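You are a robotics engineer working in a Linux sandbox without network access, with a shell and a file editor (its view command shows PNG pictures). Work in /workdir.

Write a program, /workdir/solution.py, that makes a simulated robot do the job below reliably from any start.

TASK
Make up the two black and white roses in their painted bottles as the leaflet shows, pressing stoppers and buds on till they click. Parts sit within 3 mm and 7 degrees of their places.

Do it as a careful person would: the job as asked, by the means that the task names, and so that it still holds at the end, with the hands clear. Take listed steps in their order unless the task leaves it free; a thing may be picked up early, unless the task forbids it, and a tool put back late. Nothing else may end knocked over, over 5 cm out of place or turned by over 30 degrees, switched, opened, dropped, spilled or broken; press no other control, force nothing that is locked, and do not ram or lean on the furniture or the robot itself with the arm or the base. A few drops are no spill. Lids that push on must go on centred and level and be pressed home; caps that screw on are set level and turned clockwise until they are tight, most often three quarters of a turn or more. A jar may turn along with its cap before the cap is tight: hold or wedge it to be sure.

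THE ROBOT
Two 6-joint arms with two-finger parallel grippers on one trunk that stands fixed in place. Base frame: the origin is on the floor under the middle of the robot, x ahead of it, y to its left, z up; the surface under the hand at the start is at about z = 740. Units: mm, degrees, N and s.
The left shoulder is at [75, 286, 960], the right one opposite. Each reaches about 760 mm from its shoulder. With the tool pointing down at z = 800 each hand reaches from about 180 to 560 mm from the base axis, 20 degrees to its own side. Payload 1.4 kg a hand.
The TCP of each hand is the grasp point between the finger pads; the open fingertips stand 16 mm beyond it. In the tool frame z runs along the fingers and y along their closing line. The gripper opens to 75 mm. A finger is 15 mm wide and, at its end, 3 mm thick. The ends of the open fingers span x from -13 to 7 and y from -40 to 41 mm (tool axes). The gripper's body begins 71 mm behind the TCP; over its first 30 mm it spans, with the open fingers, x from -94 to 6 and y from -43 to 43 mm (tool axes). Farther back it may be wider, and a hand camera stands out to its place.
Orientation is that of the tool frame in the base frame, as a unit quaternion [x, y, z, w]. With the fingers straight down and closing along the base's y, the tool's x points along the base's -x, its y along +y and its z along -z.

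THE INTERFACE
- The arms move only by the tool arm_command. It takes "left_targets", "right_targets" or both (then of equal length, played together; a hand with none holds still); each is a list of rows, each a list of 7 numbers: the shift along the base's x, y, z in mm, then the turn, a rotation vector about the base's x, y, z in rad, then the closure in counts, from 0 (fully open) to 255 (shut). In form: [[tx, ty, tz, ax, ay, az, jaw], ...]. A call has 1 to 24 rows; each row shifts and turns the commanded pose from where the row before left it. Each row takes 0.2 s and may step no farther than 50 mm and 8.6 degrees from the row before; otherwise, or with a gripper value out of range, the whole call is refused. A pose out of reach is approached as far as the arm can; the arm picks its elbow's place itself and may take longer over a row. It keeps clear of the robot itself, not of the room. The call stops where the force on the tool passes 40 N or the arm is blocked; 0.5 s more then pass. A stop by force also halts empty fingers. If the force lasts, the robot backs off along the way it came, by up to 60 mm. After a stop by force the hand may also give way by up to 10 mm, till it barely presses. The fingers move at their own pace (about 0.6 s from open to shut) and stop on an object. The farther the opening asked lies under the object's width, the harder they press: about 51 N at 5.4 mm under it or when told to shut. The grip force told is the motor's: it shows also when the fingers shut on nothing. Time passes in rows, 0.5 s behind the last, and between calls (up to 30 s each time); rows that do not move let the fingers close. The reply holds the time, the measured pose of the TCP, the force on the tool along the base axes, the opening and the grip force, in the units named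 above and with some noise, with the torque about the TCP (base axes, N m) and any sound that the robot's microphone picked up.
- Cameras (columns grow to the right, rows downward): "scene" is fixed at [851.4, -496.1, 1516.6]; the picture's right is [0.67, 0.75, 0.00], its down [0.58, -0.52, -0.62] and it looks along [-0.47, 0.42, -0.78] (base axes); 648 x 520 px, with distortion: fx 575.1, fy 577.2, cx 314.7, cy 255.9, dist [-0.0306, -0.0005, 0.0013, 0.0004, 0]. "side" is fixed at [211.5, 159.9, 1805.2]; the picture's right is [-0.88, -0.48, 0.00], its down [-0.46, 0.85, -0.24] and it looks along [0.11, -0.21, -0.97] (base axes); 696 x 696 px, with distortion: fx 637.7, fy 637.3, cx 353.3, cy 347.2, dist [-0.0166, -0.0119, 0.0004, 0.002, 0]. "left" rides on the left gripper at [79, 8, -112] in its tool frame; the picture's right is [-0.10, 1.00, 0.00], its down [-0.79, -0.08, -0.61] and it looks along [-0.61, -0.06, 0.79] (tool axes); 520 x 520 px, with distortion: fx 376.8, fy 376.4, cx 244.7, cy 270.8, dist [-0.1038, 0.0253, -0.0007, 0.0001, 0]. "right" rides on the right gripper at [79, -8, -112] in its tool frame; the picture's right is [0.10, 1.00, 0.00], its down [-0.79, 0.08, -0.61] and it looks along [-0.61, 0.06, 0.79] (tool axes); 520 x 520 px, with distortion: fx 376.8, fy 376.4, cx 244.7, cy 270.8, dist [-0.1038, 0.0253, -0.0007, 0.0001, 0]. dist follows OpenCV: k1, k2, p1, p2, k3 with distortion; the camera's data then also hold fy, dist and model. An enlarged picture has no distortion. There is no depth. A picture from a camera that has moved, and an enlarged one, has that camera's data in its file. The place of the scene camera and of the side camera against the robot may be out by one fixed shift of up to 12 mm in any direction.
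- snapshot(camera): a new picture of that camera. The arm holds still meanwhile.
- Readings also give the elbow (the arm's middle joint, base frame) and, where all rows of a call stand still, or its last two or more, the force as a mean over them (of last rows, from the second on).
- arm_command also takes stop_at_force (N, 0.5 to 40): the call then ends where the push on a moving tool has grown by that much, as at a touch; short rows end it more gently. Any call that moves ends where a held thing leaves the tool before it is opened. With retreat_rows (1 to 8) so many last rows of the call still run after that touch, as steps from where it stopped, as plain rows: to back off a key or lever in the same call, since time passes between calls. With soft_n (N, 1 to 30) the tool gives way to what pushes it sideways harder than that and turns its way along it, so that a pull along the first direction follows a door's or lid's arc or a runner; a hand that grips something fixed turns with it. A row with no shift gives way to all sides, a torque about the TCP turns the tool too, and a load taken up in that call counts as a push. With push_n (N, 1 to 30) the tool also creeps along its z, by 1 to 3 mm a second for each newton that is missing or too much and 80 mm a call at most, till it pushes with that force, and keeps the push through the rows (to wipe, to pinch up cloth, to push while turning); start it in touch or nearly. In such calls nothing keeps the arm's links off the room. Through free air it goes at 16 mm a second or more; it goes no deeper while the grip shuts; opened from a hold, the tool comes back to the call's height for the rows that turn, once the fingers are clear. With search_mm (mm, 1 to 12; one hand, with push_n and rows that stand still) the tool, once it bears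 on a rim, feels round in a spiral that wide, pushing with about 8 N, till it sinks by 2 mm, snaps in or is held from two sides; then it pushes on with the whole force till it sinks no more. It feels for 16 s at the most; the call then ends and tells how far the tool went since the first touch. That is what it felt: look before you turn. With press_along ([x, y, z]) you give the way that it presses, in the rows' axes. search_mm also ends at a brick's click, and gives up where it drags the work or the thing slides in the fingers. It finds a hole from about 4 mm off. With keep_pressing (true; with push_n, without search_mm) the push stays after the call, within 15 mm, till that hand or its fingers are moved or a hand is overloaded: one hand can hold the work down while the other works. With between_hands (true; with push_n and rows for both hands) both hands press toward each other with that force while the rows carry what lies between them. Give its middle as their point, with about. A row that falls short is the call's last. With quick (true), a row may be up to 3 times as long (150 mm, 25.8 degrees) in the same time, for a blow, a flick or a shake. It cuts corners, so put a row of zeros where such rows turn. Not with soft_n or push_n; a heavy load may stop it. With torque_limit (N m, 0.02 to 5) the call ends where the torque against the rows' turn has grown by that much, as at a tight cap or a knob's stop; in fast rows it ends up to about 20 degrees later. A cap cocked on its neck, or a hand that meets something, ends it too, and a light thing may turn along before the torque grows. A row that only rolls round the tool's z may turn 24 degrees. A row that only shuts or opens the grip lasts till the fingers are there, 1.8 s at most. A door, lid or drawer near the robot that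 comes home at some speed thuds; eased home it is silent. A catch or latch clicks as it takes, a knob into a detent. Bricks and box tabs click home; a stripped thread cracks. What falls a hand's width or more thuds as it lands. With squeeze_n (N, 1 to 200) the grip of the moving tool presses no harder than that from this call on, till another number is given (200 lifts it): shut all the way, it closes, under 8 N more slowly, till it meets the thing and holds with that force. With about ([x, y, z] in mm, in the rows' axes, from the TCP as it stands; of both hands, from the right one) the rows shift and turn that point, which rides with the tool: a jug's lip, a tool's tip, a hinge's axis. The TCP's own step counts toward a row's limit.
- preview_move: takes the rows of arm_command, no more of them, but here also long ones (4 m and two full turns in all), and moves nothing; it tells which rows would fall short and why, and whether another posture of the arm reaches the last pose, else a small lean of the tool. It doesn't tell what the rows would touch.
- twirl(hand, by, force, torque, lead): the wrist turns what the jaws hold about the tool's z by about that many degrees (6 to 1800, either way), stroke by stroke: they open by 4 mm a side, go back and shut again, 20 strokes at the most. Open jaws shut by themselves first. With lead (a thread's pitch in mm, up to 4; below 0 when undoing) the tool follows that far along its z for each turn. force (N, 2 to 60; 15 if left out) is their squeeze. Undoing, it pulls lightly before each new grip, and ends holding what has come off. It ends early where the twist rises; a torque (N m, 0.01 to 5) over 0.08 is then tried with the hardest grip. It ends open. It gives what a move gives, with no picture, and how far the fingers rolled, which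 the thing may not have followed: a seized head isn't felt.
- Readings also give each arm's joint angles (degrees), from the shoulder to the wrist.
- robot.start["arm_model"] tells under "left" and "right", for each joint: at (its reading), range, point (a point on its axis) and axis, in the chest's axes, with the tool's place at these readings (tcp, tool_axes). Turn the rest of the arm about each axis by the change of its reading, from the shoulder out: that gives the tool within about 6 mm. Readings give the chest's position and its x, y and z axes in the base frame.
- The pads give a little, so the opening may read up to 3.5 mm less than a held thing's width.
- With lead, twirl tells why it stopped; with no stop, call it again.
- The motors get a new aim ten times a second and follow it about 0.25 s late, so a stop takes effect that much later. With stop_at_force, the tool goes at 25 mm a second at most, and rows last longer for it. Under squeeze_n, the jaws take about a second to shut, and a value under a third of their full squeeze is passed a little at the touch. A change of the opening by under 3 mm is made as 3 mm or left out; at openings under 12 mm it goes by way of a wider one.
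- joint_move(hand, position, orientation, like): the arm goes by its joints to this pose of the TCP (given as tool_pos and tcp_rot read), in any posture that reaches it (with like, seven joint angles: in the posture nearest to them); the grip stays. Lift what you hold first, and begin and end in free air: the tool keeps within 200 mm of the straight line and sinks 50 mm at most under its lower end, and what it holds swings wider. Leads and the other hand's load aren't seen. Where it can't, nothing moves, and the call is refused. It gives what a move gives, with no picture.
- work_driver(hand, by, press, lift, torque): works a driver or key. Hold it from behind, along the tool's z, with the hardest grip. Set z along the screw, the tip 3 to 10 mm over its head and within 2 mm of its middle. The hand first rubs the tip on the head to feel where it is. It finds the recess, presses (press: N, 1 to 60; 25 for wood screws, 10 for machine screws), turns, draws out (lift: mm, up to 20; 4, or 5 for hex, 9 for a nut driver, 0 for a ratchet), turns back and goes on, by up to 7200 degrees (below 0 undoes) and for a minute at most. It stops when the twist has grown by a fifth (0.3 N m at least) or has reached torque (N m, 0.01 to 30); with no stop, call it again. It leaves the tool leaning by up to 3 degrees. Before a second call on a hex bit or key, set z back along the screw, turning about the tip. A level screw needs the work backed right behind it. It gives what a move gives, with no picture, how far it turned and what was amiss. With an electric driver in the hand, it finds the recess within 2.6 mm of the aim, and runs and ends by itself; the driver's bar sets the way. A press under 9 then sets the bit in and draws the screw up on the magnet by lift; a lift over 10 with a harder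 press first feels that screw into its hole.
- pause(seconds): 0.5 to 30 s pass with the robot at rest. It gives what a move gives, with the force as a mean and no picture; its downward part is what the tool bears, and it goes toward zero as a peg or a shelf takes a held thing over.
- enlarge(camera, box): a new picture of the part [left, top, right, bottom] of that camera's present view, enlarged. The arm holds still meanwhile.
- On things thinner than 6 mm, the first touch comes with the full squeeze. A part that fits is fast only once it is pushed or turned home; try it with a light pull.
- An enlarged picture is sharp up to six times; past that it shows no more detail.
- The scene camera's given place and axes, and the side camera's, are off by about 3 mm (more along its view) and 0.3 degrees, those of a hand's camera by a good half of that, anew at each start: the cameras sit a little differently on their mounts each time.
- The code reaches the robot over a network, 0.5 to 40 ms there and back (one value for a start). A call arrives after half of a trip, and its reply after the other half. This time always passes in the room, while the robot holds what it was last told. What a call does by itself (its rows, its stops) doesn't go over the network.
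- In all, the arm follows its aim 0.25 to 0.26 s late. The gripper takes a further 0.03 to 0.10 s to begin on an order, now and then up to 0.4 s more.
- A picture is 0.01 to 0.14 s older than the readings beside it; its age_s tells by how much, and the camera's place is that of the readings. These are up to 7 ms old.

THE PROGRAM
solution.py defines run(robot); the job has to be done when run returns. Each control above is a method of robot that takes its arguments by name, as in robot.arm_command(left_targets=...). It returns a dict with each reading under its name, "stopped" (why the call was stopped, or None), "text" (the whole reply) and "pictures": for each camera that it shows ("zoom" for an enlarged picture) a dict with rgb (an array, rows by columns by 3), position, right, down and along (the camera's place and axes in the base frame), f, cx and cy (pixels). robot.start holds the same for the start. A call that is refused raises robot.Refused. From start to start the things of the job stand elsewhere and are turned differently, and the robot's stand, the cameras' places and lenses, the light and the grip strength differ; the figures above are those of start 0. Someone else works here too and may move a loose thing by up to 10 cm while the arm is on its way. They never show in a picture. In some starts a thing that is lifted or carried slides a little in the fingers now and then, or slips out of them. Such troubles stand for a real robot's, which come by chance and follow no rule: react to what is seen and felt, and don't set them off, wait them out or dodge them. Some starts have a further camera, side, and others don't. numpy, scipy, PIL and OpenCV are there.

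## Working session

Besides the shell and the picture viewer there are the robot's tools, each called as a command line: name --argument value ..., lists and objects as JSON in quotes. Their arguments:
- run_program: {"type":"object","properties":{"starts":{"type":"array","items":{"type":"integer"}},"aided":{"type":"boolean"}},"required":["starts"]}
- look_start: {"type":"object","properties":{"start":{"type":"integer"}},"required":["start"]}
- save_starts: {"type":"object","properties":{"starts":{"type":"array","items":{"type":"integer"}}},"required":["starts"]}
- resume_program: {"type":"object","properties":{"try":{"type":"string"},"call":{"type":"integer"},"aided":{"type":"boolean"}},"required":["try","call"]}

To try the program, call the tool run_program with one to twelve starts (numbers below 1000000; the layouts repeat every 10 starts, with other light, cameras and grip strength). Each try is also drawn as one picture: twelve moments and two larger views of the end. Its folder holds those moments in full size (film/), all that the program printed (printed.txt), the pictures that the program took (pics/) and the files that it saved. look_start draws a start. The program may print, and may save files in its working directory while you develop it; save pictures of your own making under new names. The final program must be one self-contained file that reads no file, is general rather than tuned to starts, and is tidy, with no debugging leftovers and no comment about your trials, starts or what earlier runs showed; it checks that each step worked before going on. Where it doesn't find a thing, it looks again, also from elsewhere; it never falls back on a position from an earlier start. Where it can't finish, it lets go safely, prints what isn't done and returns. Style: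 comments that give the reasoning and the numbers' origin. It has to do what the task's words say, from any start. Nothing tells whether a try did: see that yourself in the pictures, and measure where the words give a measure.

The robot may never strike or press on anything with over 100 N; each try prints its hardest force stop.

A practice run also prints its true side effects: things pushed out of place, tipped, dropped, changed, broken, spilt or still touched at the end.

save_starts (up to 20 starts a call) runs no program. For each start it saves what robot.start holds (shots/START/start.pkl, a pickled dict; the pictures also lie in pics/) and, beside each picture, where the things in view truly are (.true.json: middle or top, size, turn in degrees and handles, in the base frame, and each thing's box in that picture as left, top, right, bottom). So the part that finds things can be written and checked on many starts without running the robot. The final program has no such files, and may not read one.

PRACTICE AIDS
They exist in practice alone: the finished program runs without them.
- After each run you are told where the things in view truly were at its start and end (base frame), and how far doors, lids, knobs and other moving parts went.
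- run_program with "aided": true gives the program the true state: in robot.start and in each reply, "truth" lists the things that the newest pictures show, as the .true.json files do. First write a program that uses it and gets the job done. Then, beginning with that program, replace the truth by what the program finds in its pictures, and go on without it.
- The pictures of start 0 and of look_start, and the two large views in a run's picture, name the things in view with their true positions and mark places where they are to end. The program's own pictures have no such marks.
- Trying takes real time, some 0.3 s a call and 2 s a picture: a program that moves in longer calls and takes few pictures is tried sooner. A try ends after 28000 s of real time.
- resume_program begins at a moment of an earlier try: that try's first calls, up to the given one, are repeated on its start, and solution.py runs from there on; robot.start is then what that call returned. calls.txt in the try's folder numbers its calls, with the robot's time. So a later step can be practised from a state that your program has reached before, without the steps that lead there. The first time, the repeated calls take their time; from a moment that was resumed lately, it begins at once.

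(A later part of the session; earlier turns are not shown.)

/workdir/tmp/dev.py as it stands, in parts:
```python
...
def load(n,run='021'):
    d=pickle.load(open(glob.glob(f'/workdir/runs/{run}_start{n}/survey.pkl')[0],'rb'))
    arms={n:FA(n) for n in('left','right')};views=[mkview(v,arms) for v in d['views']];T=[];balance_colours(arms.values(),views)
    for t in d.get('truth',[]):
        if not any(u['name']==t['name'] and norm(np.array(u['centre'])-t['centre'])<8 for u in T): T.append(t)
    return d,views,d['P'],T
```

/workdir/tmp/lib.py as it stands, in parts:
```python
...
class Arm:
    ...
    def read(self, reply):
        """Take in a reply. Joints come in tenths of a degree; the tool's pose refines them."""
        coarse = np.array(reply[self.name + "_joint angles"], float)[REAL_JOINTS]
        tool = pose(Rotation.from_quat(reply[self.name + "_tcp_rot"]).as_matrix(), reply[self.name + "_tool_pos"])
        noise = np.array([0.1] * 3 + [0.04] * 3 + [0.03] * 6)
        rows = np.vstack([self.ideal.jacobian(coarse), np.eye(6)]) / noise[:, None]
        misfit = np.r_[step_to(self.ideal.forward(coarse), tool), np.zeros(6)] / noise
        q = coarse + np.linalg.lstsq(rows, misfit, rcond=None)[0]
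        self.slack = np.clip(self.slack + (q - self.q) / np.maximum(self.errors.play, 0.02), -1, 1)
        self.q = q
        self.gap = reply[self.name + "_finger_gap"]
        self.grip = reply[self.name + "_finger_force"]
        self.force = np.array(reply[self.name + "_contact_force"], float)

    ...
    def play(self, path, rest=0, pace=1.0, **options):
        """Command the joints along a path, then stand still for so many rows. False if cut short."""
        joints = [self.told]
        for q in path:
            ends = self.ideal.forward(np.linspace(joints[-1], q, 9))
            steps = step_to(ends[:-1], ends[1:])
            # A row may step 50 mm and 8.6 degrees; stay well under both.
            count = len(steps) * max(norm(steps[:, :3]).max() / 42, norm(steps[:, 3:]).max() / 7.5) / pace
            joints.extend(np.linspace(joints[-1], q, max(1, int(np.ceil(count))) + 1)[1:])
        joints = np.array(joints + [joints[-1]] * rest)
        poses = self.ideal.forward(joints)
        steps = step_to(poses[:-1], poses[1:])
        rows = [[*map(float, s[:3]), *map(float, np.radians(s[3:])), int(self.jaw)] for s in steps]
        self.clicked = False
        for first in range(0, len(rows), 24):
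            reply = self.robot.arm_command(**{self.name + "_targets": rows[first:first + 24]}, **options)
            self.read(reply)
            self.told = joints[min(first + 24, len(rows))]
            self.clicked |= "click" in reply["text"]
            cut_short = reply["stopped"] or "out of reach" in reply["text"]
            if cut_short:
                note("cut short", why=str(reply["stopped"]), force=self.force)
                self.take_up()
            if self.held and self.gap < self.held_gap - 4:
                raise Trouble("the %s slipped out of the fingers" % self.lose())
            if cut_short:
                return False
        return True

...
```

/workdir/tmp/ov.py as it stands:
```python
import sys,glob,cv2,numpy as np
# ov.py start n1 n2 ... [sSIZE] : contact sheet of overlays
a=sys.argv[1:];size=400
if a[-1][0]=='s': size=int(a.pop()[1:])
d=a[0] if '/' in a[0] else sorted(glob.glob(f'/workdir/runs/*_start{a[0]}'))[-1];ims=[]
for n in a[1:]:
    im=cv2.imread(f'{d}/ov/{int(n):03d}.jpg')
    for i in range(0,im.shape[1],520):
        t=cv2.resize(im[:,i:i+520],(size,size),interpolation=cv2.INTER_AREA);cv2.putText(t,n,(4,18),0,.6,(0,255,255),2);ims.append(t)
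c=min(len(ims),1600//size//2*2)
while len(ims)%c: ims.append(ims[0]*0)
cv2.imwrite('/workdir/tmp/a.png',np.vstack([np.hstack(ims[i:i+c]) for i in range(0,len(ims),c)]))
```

```bash
cd /workdir
cat > tmp/cl.py <<'EOF'
import pickle,sys,glob,numpy as np
# cl.py start from to [name] : calls with truth of a thing
d=sys.argv[1] if '/' in sys.argv[1] else sorted(glob.glob(f'/workdir/runs/*_start{sys.argv[1]}'))[-1]
L=pickle.load(open(d+'/calls.pkl','rb'));a,b=int(sys.argv[2]),int(sys.argv[3]);name=sys.argv[4] if len(sys.argv)>4 else None
first=int(open(d+'/first.txt').read()) if glob.glob(d+'/first.txt') else 0
for i in range(a-1-first,min(b-first,len(L))):
    n,k,r=L[i];h='left' if 'left_targets' in k or k.get('camera')=='left' or k.get('hand')=='left' else 'right'
    rows=k.get(h+'_targets');s='%d %s %s '%(i+1+first,n[:3],h[0])
    if rows: s+='n=%d d=%s pos=%s F=%s gap=%.1f '%(len(rows),np.round(np.sum(rows,0)[:3],1).tolist(),r[h+'_tool_pos'],r[h+'_contact_force'],r[h+'_finger_gap'])
    if 'heard' in r['text']: s+=[l for l in r['text'].split('\n') if 'heard' in l][0]
    if r.get('stopped'): s+=str(r['stopped'])
    if name: s+=str([(t.get('centre'),t.get('size')) for t in r.get('truth') or [] if name in t['name']])
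    print(s.replace(', ',','))
EOF
python3 tmp/cl.py 46 217 229 bottle;python3 tmp/cl.py 46 318 327 bottle; python3 tmp/cl.py 49 270 279 bottle; python3 tmp/ov.py 46 24 25 26 32 s400
```

```text
270 arm r n=8 d=[-6.0,-2.7,-20.1] pos=[483.0,-108.8,813.1] F=[-1.5,-0.9,1.0] gap=44.0 [([482.0,-3.0,818.0],[45.0,45.0,115.0]),([482.0,-107.0,821.0],[45.0,45.0,95.0])]
271 enl r [([482.0,-3.0,818.0],[45.0,45.0,115.0]),([482.0,-107.0,821.0],[45.0,45.0,95.0])]
272 enl l [([482.0,-3.0,818.0],[45.0,45.0,115.0]),([482.0,-107.0,821.0],[45.0,45.0,95.0])]
273 arm r n=7 d=[-0.4,-0.1,-12.3] pos=[484.0,-109.1,811.6] F=[1.7,1.6,7.8] gap=44.0 [([482.0,-3.0,818.0],[45.0,45.0,115.0]),([482.0,-106.0,819.0],[45.0,45.0,95.0])]
274 arm r n=4 d=[0.0,0.0,0.0] pos=[483.7,-108.4,803.0] F=[0.5,0.3,2.2] gap=51.0 [([482.0,-3.0,818.0],[45.0,45.0,115.0]),([490.0,-114.0,812.0],[45.0,45.0,95.0])]
275 arm r n=10 d=[-5.4,21.4,71.1] pos=[469.3,-94.3,844.4] F=[-1.6,-2.2,-2.7] gap=51.0 [([482.0,-3.0,818.0],[45.0,45.0,115.0]),([490.0,-114.0,812.0],[45.0,45.0,95.0])]
276 arm l n=15 d=[22.9,-35.0,-55.4] pos=[534.7,22.4,870.3] F=[-6.8,1.6,1.2] gap=51.2 [([482.0,-3.0,818.0],[45.0,45.0,115.0]),([490.0,-114.0,812.0],[45.0,45.0,95.0])]
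277 enl r [([482.0,-3.0,818.0],[45.0,45.0,115.0]),([490.0,-114.0,812.0],[45.0,45.0,95.0])]
278 enl l [([482.0,-3.0,818.0],[45.0,45.0,115.0]),([490.0,-114.0,812.0],[45.0,45.0,95.0])]
279 arm r n=13 d=[-186.5,-338.0,180.4] pos=[295.9,-429.4,1044.1] F=[3.8,-1.3,3.0] gap=51.0 [([483.0,-4.0,818.0],[45.0,45.0,115.0]),([487.0,-117.0,812.0],[45.0,45.0,95.0])]Traceback (most recent call last):
  File "/workdir/tmp/cl.py", line 4, in <module>
    L=pickle.load(open(d+'/calls.pkl','rb'));a,b=int(sys.argv[2]),int(sys.argv[3]);name=sys.argv[4] if len(sys.argv)>4 else None
                  ~~~~^^^^^^^^^^^^^^^^^^^^^
FileNotFoundError: [Errno 2] No such file or directory: '/workdir/runs/024_start46/calls.pkl'
Traceback (most recent call last):
  File "/workdir/tmp/cl.py", line 4, in <module>
    L=pickle.load(open(d+'/calls.pkl','rb'));a,b=int(sys.argv[2]),int(sys.argv[3]);name=sys.argv[4] if len(sys.argv)>4 else None
                  ~~~~^^^^^^^^^^^^^^^^^^^^^
FileNotFoundError: [Errno 2] No such file or directory: '/workdir/runs/024_start46/calls.pkl'
[ WARN:0@0.006] global loadsave.cpp:275 findDecoder imread_('/workdir/runs/024_start46/ov/024.jpg'): can't open/read file: check file path/integrity
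Traceback (most recent call last):
  File "/workdir/tmp/ov.py", line 8, in <module>
    for i in range(0,im.shape[1],520):
                     ^^^^^^^^
AttributeError: 'NoneType' object has no attribute 'shape'
```

View /workdir/tmp/a.png

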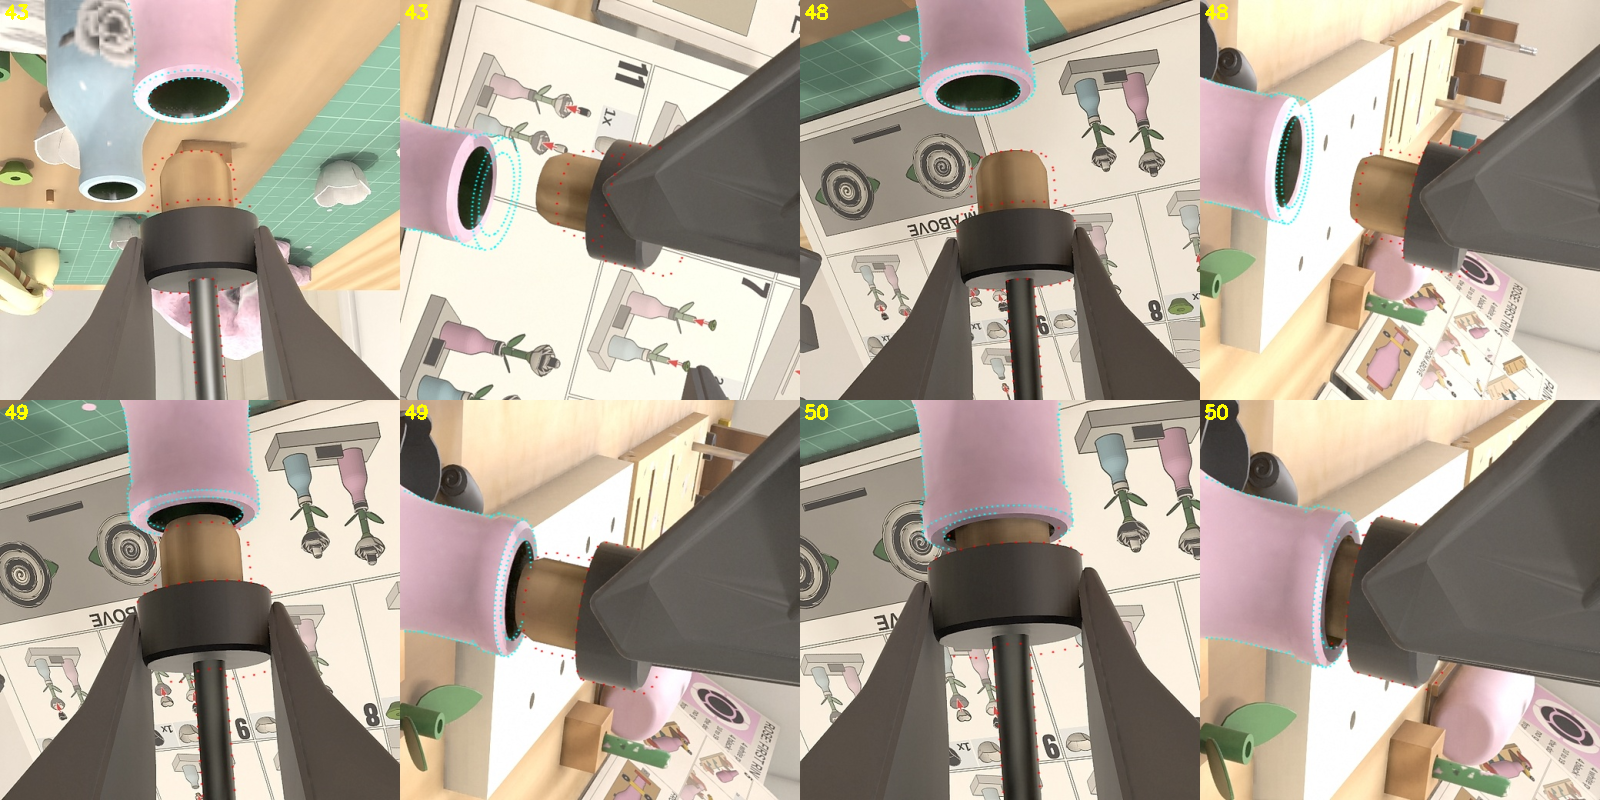

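```bash
cd /workdir && mv runs/024_start44 runs/024_play44 && mv runs/024_start46 runs/024_play46; python3 tmp/cl.py 46 217 229 bottle | cut -c1-170| sed 's/(\[43[0-9].0,4[0-9].0,818.0\],\[45.0,45.0,115.0\]),//';python3 tmp/cl.py 46 318 323 bottle; python3 tmp/cl.py 44 235 240 plate; python3 tmp/ov.py 46 24 25 26 32 s400
```

```text
217 enl r [([435.0,-57.0,827.0],[45.0,45.0,95.0])]
218 enl l [([435.0,-57.0,827.0],[45.0,45.0,95.0])]
219 arm r n=8 d=[-5.2,-4.3,-19.9] pos=[431.1,-52.7,814.0] F=[-3.6,-3.0,2.9] gap=44.1 [([433.0,-58.0,819.0],[45.0,45.0,95.0])]
220 enl r [([433.0,-58.0,819.0],[45.0,45.0,95.0])]
221 enl l [([433.0,-58.0,819.0],[45.0,45.0,95.0])]
222 arm r n=7 d=[-0.9,1.2,-11.6] pos=[430.9,-52.7,812.8] F=[1.8,4.0,11.1] gap=44.1 [([432.0,-57.0,819.0],[45.0,45.0,95.0])]
223 arm r n=4 d=[0.0,0.0,0.0] pos=[431.3,-51.3,803.3] F=[0.5,0.6,2.6] gap=51.1 [([427.0,-48.0,812.0],[45.0,45.0,95.0])]
224 arm r n=10 d=[-10.7,18.6,65.5] pos=[415.0,-38.6,845.2] F=[1.0,0.5,-1.1] gap=51.1 [([427.0,-48.0,812.0],[45.0,45.0,95.0])]
225 arm l n=24 d=[-61.9,103.6,139.5] pos=[427.3,192.6,1062.6] F=[0.0,0.1,1.1] gap=50.3 [([427.0,-48.0,812.0],[45.0,45.0,95.0])]
226 arm l n=17 d=[35.1,-70.9,-107.2] pos=[463.4,120.0,955.9] F=[0.4,1.3,2.4] gap=50.3 [([427.0,-48.0,812.0],[45.0,45.0,95.0])]
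227 enl r [([427.0,-48.0,812.0],[45.0,45.0,95.0])]
228 enl l [([427.0,-48.0,812.0],[45.0,45.0,95.0])]
229 arm r n=14 d=[-128.5,-391.9,182.8] pos=[296.4,-431.1,1042.4] F=[2.9,-0.1,2.5] gap=51.1 [([433.0,-57.0,808.0],[45.0,45.0,95.0])]
318 arm r n=8 d=[-5.7,-1.6,-18.2] pos=[429.0,-51.4,825.3] F=[-2.0,-1.5,1.9] gap=44.5 [([433.0,47.0,818.0],[45.0,45.0,115.0]),([432.0,-57.0,820.0],[45.0,45.0,95.0])]
319 enl r [([433.0,47.0,818.0],[45.0,45.0,115.0]),([432.0,-57.0,820.0],[45.0,45.0,95.0])]
320 enl l [([433.0,47.0,818.0],[45.0,45.0,115.0]),([432.0,-57.0,820.0],[45.0,45.0,95.0])]
321 arm r n=7 d=[-0.1,-1.9,-11.9] pos=[435.4,-52.4,820.8] F=[1.0,1.8,6.0] gap=44.1 [([433.0,47.0,818.0],[45.0,45.0,115.0]),([438.0,-57.0,816.0],[45.0,45.0,95.0])]
322 arm r n=4 d=[0.0,0.0,0.0] pos=[430.2,-54.4,815.5] F=[-0.2,0.6,2.5] gap=51.1 [([433.0,47.0,818.0],[45.0,45.0,115.0]),([445.0,-57.0,813.0],[45.0,45.0,95.0])]
323 arm r n=10 d=[-17.5,3.2,62.1] pos=[408.3,-52.3,856.7] F=[2.7,1.2,-1.5] gap=51.1 [([433.0,47.0,818.0],[45.0,45.0,115.0]),([445.0,-57.0,813.0],[45.0,45.0,95.0])]
235 arm r n=8 d=[-4.9,-3.8,-16.7] pos=[381.9,-47.2,819.1] F=[-3.1,-3.7,2.7] gap=49.1 [([385.0,-50.0,798.0],[50.0,4.0,40.0])]
236 enl r [([385.0,-50.0,798.0],[50.0,4.0,40.0])]
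237 enl l [([385.0,-50.0,798.0],[50.0,4.0,40.0])]
238 arm r n=7 d=[1.1,-2.8,-12.5] pos=[384.9,-48.2,817.5] F=[-0.3,0.8,11.2] gap=49.1 [([387.0,-50.0,797.0],[50.0,4.0,40.0])]
239 arm r n=4 d=[0.0,0.0,0.0] pos=[385.0,-47.9,818.2] F=[-0.3,0.5,-0.5] gap=56.2 [([407.0,-49.0,779.0],[50.0,4.0,40.0])]
240 arm r n=10 d=[-11.5,9.4,74.0] pos=[366.1,-43.9,858.1] F=[-0.2,-0.7,-3.0] gap=56.2 [([407.0,-49.0,779.0],[50.0,4.0,40.0])]
```

```bash
cd /workdir && python3 tmp/ov.py 46 45 51 s800 && cp tmp/a.png tmp/a1.png && cat tmp/dev.py
```

```text
import os,sys,glob;os.environ['OPENBLAS_NUM_THREADS']='1'
exec(compile(open('/workdir/solution.py').read(),'/workdir/solution.py','exec'))
np.set_printoptions(precision=2,suppress=True,linewidth=200)
def last(s='*',n=0): return sorted(glob.glob(f'/workdir/runs/*_start{s}'))[-1-n]
class Fake:
    def __init__(s,start): s.start=start
class FA:
    def __init__(s,name): s.name=name;s.q=s.slack=None;s.balance=np.ones(3)
    def solids(s): return []
def mkview(d,arms):
    v=View(dict(rgb=d['rgb'],f=d['K'][0,0],fy=d['K'][1,1],cx=d['K'][0,2],cy=d['K'][1,2]),d['T'],arms[d['arm']])
    v.q=d['q'];v.slack=d['slack'];v.screens=[Solid(c) for c in d['screens']]
    return v
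def sheet(ims,fn='a.png',cols=3):
    ims=list(ims)
    while len(ims)%cols: ims.append(ims[0]*0)
    cv2.imwrite('/workdir/tmp/'+fn,np.vstack([np.hstack(ims[i:i+cols]) for i in range(0,len(ims),cols)])[...,::-1])
def load(n,run='021'):
    d=pickle.load(open(glob.glob(f'/workdir/runs/{run}_start{n}/survey.pkl')[0],'rb'))
    arms={n:FA(n) for n in('left','right')};views=[mkview(v,arms) for v in d['views']];T=[];balance_colours(arms.values(),views)
    for t in d.get('truth',[]):
        if not any(u['name']==t['name'] and norm(np.array(u['centre'])-t['centre'])<8 for u in T): T.append(t)
    return d,views,d['P'],T
```

View /workdir/tmp/a1.png

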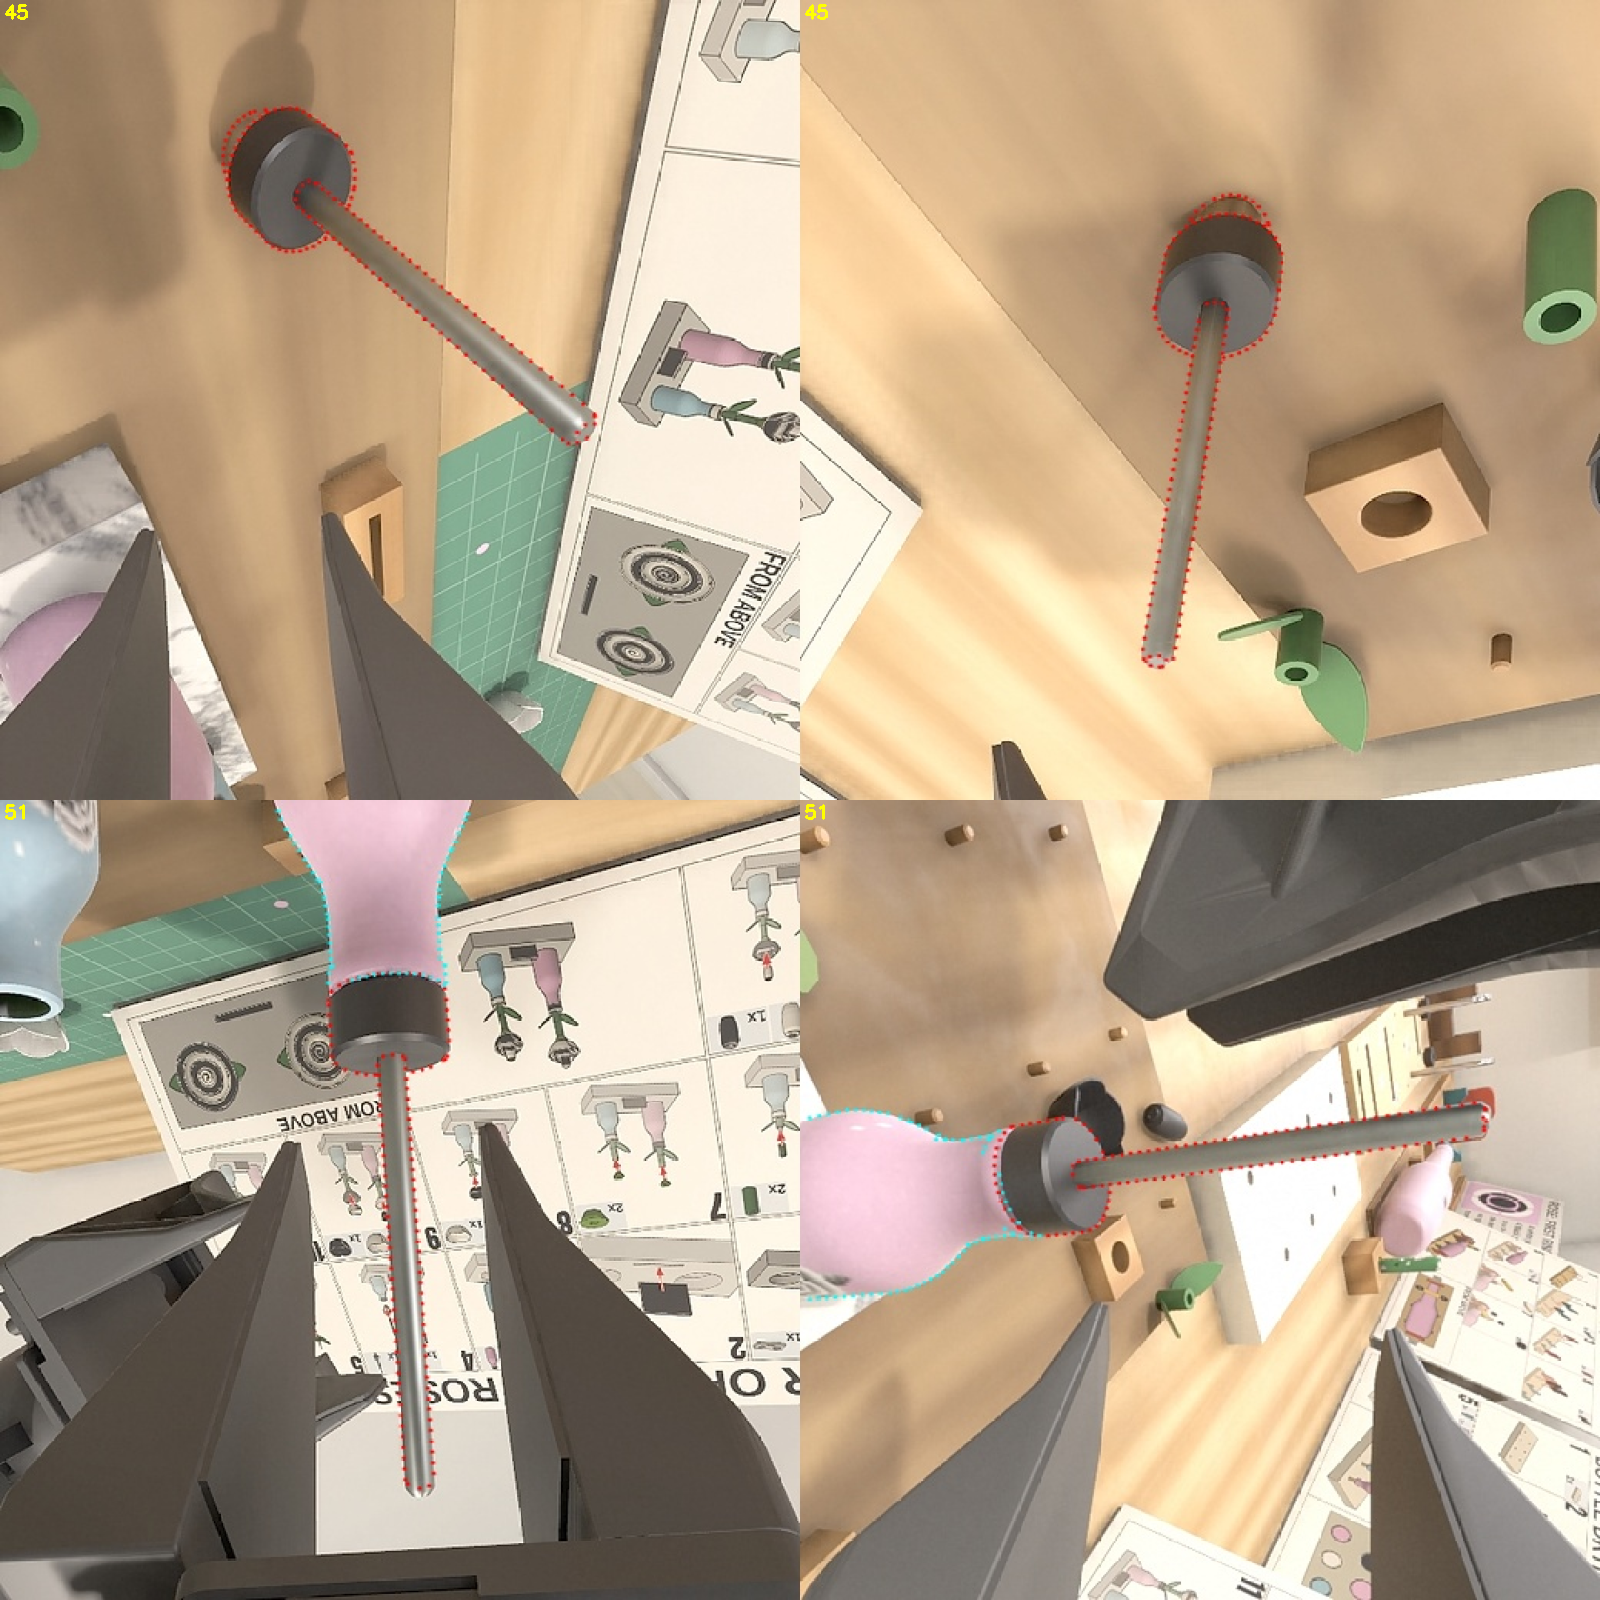

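```bash
cd /workdir && cp -r src tmp/src_023 && grep -n "slack" src/*.py tmp/spy.py tmp/dev.py | cut -c1-170; cat src/e_plan.py; sed -n 95,200p src/a_geom.py
```

```text
src/a_geom.py:119:        self.arm, self.q, self.slack = arm, arm.q, arm.slack
src/b_arm.py:90:    def bend(self, q, slack):
src/b_arm.py:91:        """True minus read joint angles. slack tells to which side the backlash is taken up."""
src/b_arm.py:99:        return self.zero + self.sag * torque + self.gain * np.radians(q - self.MIDDLE) - self.play * slack
src/b_arm.py:101:    def tool(self, q, slack=0):
src/b_arm.py:102:        return self.chain.forward(q + self.bend(q, slack))
src/b_arm.py:104:    def joints(self, T, slack=0):
src/b_arm.py:108:        return true - self.bend(safe - self.bend(safe, slack), slack)
src/c_move.py:20:        self.told, self.slack, self.jaw = self.q.copy(), np.zeros(6), 0
src/c_move.py:36:        self.slack = np.clip(self.slack + (q - self.q) / np.maximum(self.errors.play, 0.02), -1, 1)
src/c_move.py:44:        return self.errors.tool(self.q, self.slack)
src/f_calib.py:113:            q, slack = (np.array([getattr(views[i], name) for i in mine]) for name in ("q", "slack"))
src/f_calib.py:116:            gaps = np.array([step_to(m.tool(q, slack) @ m.mount, T[mine]) / unmodelled for m in models])
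src/m_work.py:270:            slack = 1.5 + 0.2 * attempt
src/m_work.py:271:            if miss[2] < POISE + 2 and norm(miss[:3] - down * miss[2] / down[2]) < slack * within \
src/m_work.py:272:                    and (np.abs(miss[3:]) < slack * np.array(turned_within)).all():
tmp/spy.py:16:def vd(v): return dict(rgb=v.rgb,K=v.K,T=v.T,arm=v.arm.name,q=v.q,slack=v.slack,screens=[s.corners for s in v.screens])
tmp/dev.py:8:    def __init__(s,name): s.name=name;s.q=s.slack=None;s.balance=np.ones(3)
tmp/dev.py:12:    v.q=d['q'];v.slack=d['slack'];v.screens=[Solid(c) for c in d['screens']]

# --------------------------------------------------------------------------------------
# Free space and paths.
# --------------------------------------------------------------------------------------

class Space:
    """What one arm, with a given opening and load, has to keep clear of."""

    SPARE = 3.0         # degrees kept from the joints' ends: a command runs ahead of its joint

    def __init__(self, arm, solids, other=None, gap=None, load=None, others_way=()):
        self.arm, self.solids = arm, TRUNK + list(solids)
        self.hand = hand_spheres(max(arm.gap, OPEN * (1 - arm.jaw / 255)) if gap is None else gap, arm.side)
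        if load is not None:
            self.hand = np.vstack([self.hand, np.c_[load, np.full(len(load), 1.0)]])
        self.other = None
        if other is not None:
            postures = np.array([other.q, *others_way])
            centres, sizes = Space(other, []).spheres(postures)
            self.other = centres.reshape(-1, 3), np.tile(sizes, len(postures))

    def spheres(self, q):
        errors = self.arm.errors
        true = q + errors.bend(q, 0)
        links, radii = link_spheres(errors.chain, true)
        hand = carry(errors.chain.forward(true), self.hand[:, :3])
        return np.concatenate([hand, links], -2), np.r_[self.hand[:, 3], radii]

    def within_limits(self, q):
        low, high = self.arm.limits.T
        with np.errstate(invalid="ignore"):
            # With the elbow nearly straight, small moves of the tool need big ones of the joints.
            return ((q > low + self.SPARE) & (q < high - self.SPARE)).all(-1) & (q[..., 2] > 40)

    def gaps(self, q, far=30.0):
        """The clearance in each of the postures q (n x 6); -99 where the joints cannot go."""
        out = np.full(len(q), -99.0)
        valid = np.flatnonzero(self.within_limits(q))
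        for rows in np.array_split(valid, len(valid) // 400 + 1) if len(valid) else []:
            points, radii = self.spheres(q[rows])
            out[rows] = clearance(self.solids, points, radii, far)
            if self.other is not None:
                out[rows] = np.minimum(out[rows], self.gaps_to_other(points, radii))
        return out

    def gaps_to_other(self, points, radii):
        centres, sizes = self.other
        near = ((centres > points.min((0, 1)) - 150) & (centres < points.max((0, 1)) + 150)).all(1)
        if not near.any():
            return np.inf
        # The controller demands some 30 mm more between the arms than these spheres need, so every
        # other sphere will do.
        points, radii = points[:, ::-2], radii[::-2]
        centres, sizes = centres[near][::-2], sizes[near][::-2]
        square = (points ** 2).sum(-1)[..., None] + (centres ** 2).sum(-1) - 2 * points @ centres.T
        return (np.sqrt(np.maximum(square, 0)) - sizes - radii[:, None]).min((1, 2)) - 35

    def line(self, a, b):
        """Postures from a to b, so close together that no point of the hand moves over some 10 mm."""
        sweep = np.abs(b - a) @ [8, 8, 7, 4, 3, 2]
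        return np.linspace(a, b, int(sweep / 14) + 2)

    def path(self, goal, margin=14.0):
        """Waypoints to the goal: a straight line of the joints if that is free, else two random trees."""
        start = self.arm.q
        low, high = self.arm.limits.T
        start = np.clip(start, low + self.SPARE + 0.1, high - self.SPARE - 0.1)
        start[2] = max(start[2], 40.1)
        ends = np.array([start, goal])
        end_gaps = self.gaps(ends)

        def free_part(a, b):
            """The free postures from a toward b. Near its ends a path may be as tight as they are."""
            line = self.line(a, b)
            away = np.abs(line[:, None] - ends) @ [8, 8, 7, 4, 3, 2]
            need = np.minimum(margin, (end_gaps - 0.5 + 0.1 * away).min(1))
            blocked = np.flatnonzero(self.gaps(line, margin + 1) < need)
            return (line, True) if not len(blocked) else (line[:blocked[0]], False)

        if end_gaps[1] < -50:
            raise Trouble("the %s arm cannot reach that far" % self.arm.name)
        if free_part(start, goal)[1]:
            return [goal]
        rng = np.random.default_rng(0)
        trees = [[[start]], [[goal]]]
        for count in range(600):
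            own, far = trees[count % 2], trees[1 - count % 2]
            aim = start + (goal - start) * rng.uniform() + rng.normal([0, -10, -8, 5, 0, 0], [18, 15, 18, 20, 20, 25])
            branch = min(own, key=lambda b: norm(b[-1] - aim))
            line, _ = free_part(branch[-1], aim)
            if len(line) < 5:
                continue
            own.append(branch + [line[-3]])
            match = min(far, key=lambda b: norm(b[-1] - own[-1][-1]))
            if free_part(own[-1][-1], match[-1])[1]:
                way = own[-1] + match[::-1]
                way = way[::-1] if count % 2 else way
                short = [0]
                while short[-1] < len(way) - 1:
                    i = short[-1]
                    short.append(next(j for j in range(len(way) - 1, i, -1) if j == i + 1 or free_part(way[i], way[j])[1]))
                return [way[i] for i in short[1:]]
        raise Trouble("no free path for the %s arm" % self.arm.name)

    """All combinations of the given values, one flat array for each axis."""
    return [g.ravel() for g in np.meshgrid(*axes, indexing="ij")]


# Hues as log(red / green) and log(blue / green), measured in balanced pictures. Light and shade
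# hardly change them. Black and white are both grey, and differ in brightness.
HUES = [("grey", 0.0, 0.0), ("grey", 0.05, -0.06), ("pink", 0.23, 0.14), ("blue", -0.18, 0.08),
        ("green", -0.38, -0.42), ("green", -0.28, -0.5), ("green", -0.23, -0.27), ("green", -0.18, -0.55),
        ("yellow", 0.04, -0.36), ("wood", 0.2, -0.27), ("wood", 0.3, -0.42), ("wood", 0.13, -0.22),
        ("mat", -0.41, -0.14), ("mat", -0.2, -0.09)]
GRIPPER_GREY = np.array([58.7, 57.0, 55.0])         # its colour when the marble is a neutral 210


class View:
    """A picture without distortion, together with the pose of its camera."""

    def __init__(self, picture, T, arm):
        self.K = np.array([[picture["f"], 0, picture["cx"]],
                           [0, picture.get("fy", picture["f"]), picture["cy"]], [0, 0, 1.0]])
        self.rgb = np.ascontiguousarray(picture["rgb"], np.uint8)
        if "dist" in picture:
            self.rgb = cv2.undistort(self.rgb, self.K, np.asarray(picture["dist"], float))
        self.T, self.f = T, self.K[0, 0]
        self.size = np.array(self.rgb.shape[1::-1])
        self.arm, self.q, self.slack = arm, arm.q, arm.slack
        self.screens = arm.solids()     # bodies of the robot that stand in this view
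        self.doubt = 0.8                # mm that it may be off sideways, as calibration leaves it

    @property
    def eye(self):
        return self.T[:3, 3]

    def project(self, points):
        """Pixels and depths of world points."""
        p = (points - self.eye) @ self.T[:3, :3] @ self.K.T
        return p[..., :2] / np.maximum(p[..., 2:], 1.0), p[..., 2]

    def rays(self, pixels):
        ones = np.ones(np.shape(pixels)[:-1] + (1,))
        return np.concatenate([pixels, ones], -1) @ np.linalg.inv(self.K).T @ self.T[:3, :3].T

    def on_plane(self, pixels, z):
        rays = self.rays(pixels)
        return self.eye + rays * (z - self.eye[2]) / np.minimum(rays[..., 2:], -1e-6)

    def inside(self, pixels, margin=2):
        return ((pixels >= margin) & (pixels < self.size - 1 - margin)).all(-1)

    def cover(self, solids):
        """A mask of the pixels that the solids cover."""
        mask = np.zeros(self.rgb.shape[:2], np.uint8)
        for solid in solids:
            pixels, depth = self.project(solid.corners)
            if (depth > 5).sum() >= 3:
                outline = cv2.convexHull(np.clip(pixels[depth > 5], -1e4, 1e4).astype(np.float32))
                cv2.fillConvexPoly(mask, outline.round().astype(np.int32), 1)
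        return mask

    @cached_property
    def clear(self):
        """A mask of the pixels that are well clear of the robot."""
        grow = 2 * int(self.f / 60) + 1
        return 1 - cv2.dilate(self.cover(self.screens), np.ones((grow, grow), np.uint8))

    @cached_property
    def shades(self):
        """For each pixel the nearest of the HUES, and its brightness."""
        rgb = cv2.GaussianBlur(self.rgb.astype(np.float32), (0, 0), 0.8) * self.arm.balance.astype(np.float32)
        red, green, blue = cv2.split(np.log(rgb + 8))
        hue = np.argmin([(red - green - a) ** 2 + (blue - green - b) ** 2 for _, a, b in HUES], 0)
        light = rgb.max(2)
        # Black takes on the tint of the wood beside it, but no shadow makes the wood that dark.
        return np.where((light < 42) & (red > green), 0, hue).astype(np.uint8), light.astype(np.uint8)

    def mask(self, colour, leeway=0):
        """The pixels of that colour. Leeway lets black and white overlap, for unusual exposures,
        and takes in the yellow that a thin leaf gives when it is blurred with the wood."""
        hue, light = self.shades
        if colour in ("black", "white"):
            return self.mask("grey") & (light < 80 + leeway if colour == "black" else light >= 80 - leeway)
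        names = ("green", "yellow") if colour == "green" and leeway else (colour,)
        return np.array([name in names for name, _, _ in HUES])[hue]

    @cached_property
    def slopes(self):
        """Squared slopes of the log colours (xx, xy, yy), so that edges on black count like others."""
        level = cv2.GaussianBlur(np.log(self.rgb.astype(np.float32) + 18), (0, 0), 0.9)
        dy, dx = np.gradient(level, axis=(0, 1))
        slopes = np.dstack([(dx * dx).sum(2), (dx * dy).sum(2), (dy * dy).sum(2)])
        grain = np.sqrt(np.median(slopes[..., 0] + slopes[..., 2]))
        return slopes / np.float32(max(0.025, 3 * grain) ** 2)


def camera_pose(picture):
    axes = np.array([picture["right"], picture["down"], picture["along"]]).T
    return pose(Rotation.from_matrix(axes).as_matrix(), picture["position"])


def sample(image, pixels):
    """Bilinear samples of an image at an array of pixels."""
    flat = np.asarray(pixels, np.float32).reshape(-1, 2)
    padded = np.concatenate([flat, np.zeros((-len(flat) % 256 or 256, 2), np.float32)])
    out = cv2.remap(image, padded.reshape(-1, 256, 2), None, cv2.INTER_LINEAR,
                    borderMode=cv2.BORDER_REPLICATE)
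    return out.reshape((-1,) + image.shape[2:])[:len(flat)].reshape(pixels.shape[:-1] + image.shape[2:])
```

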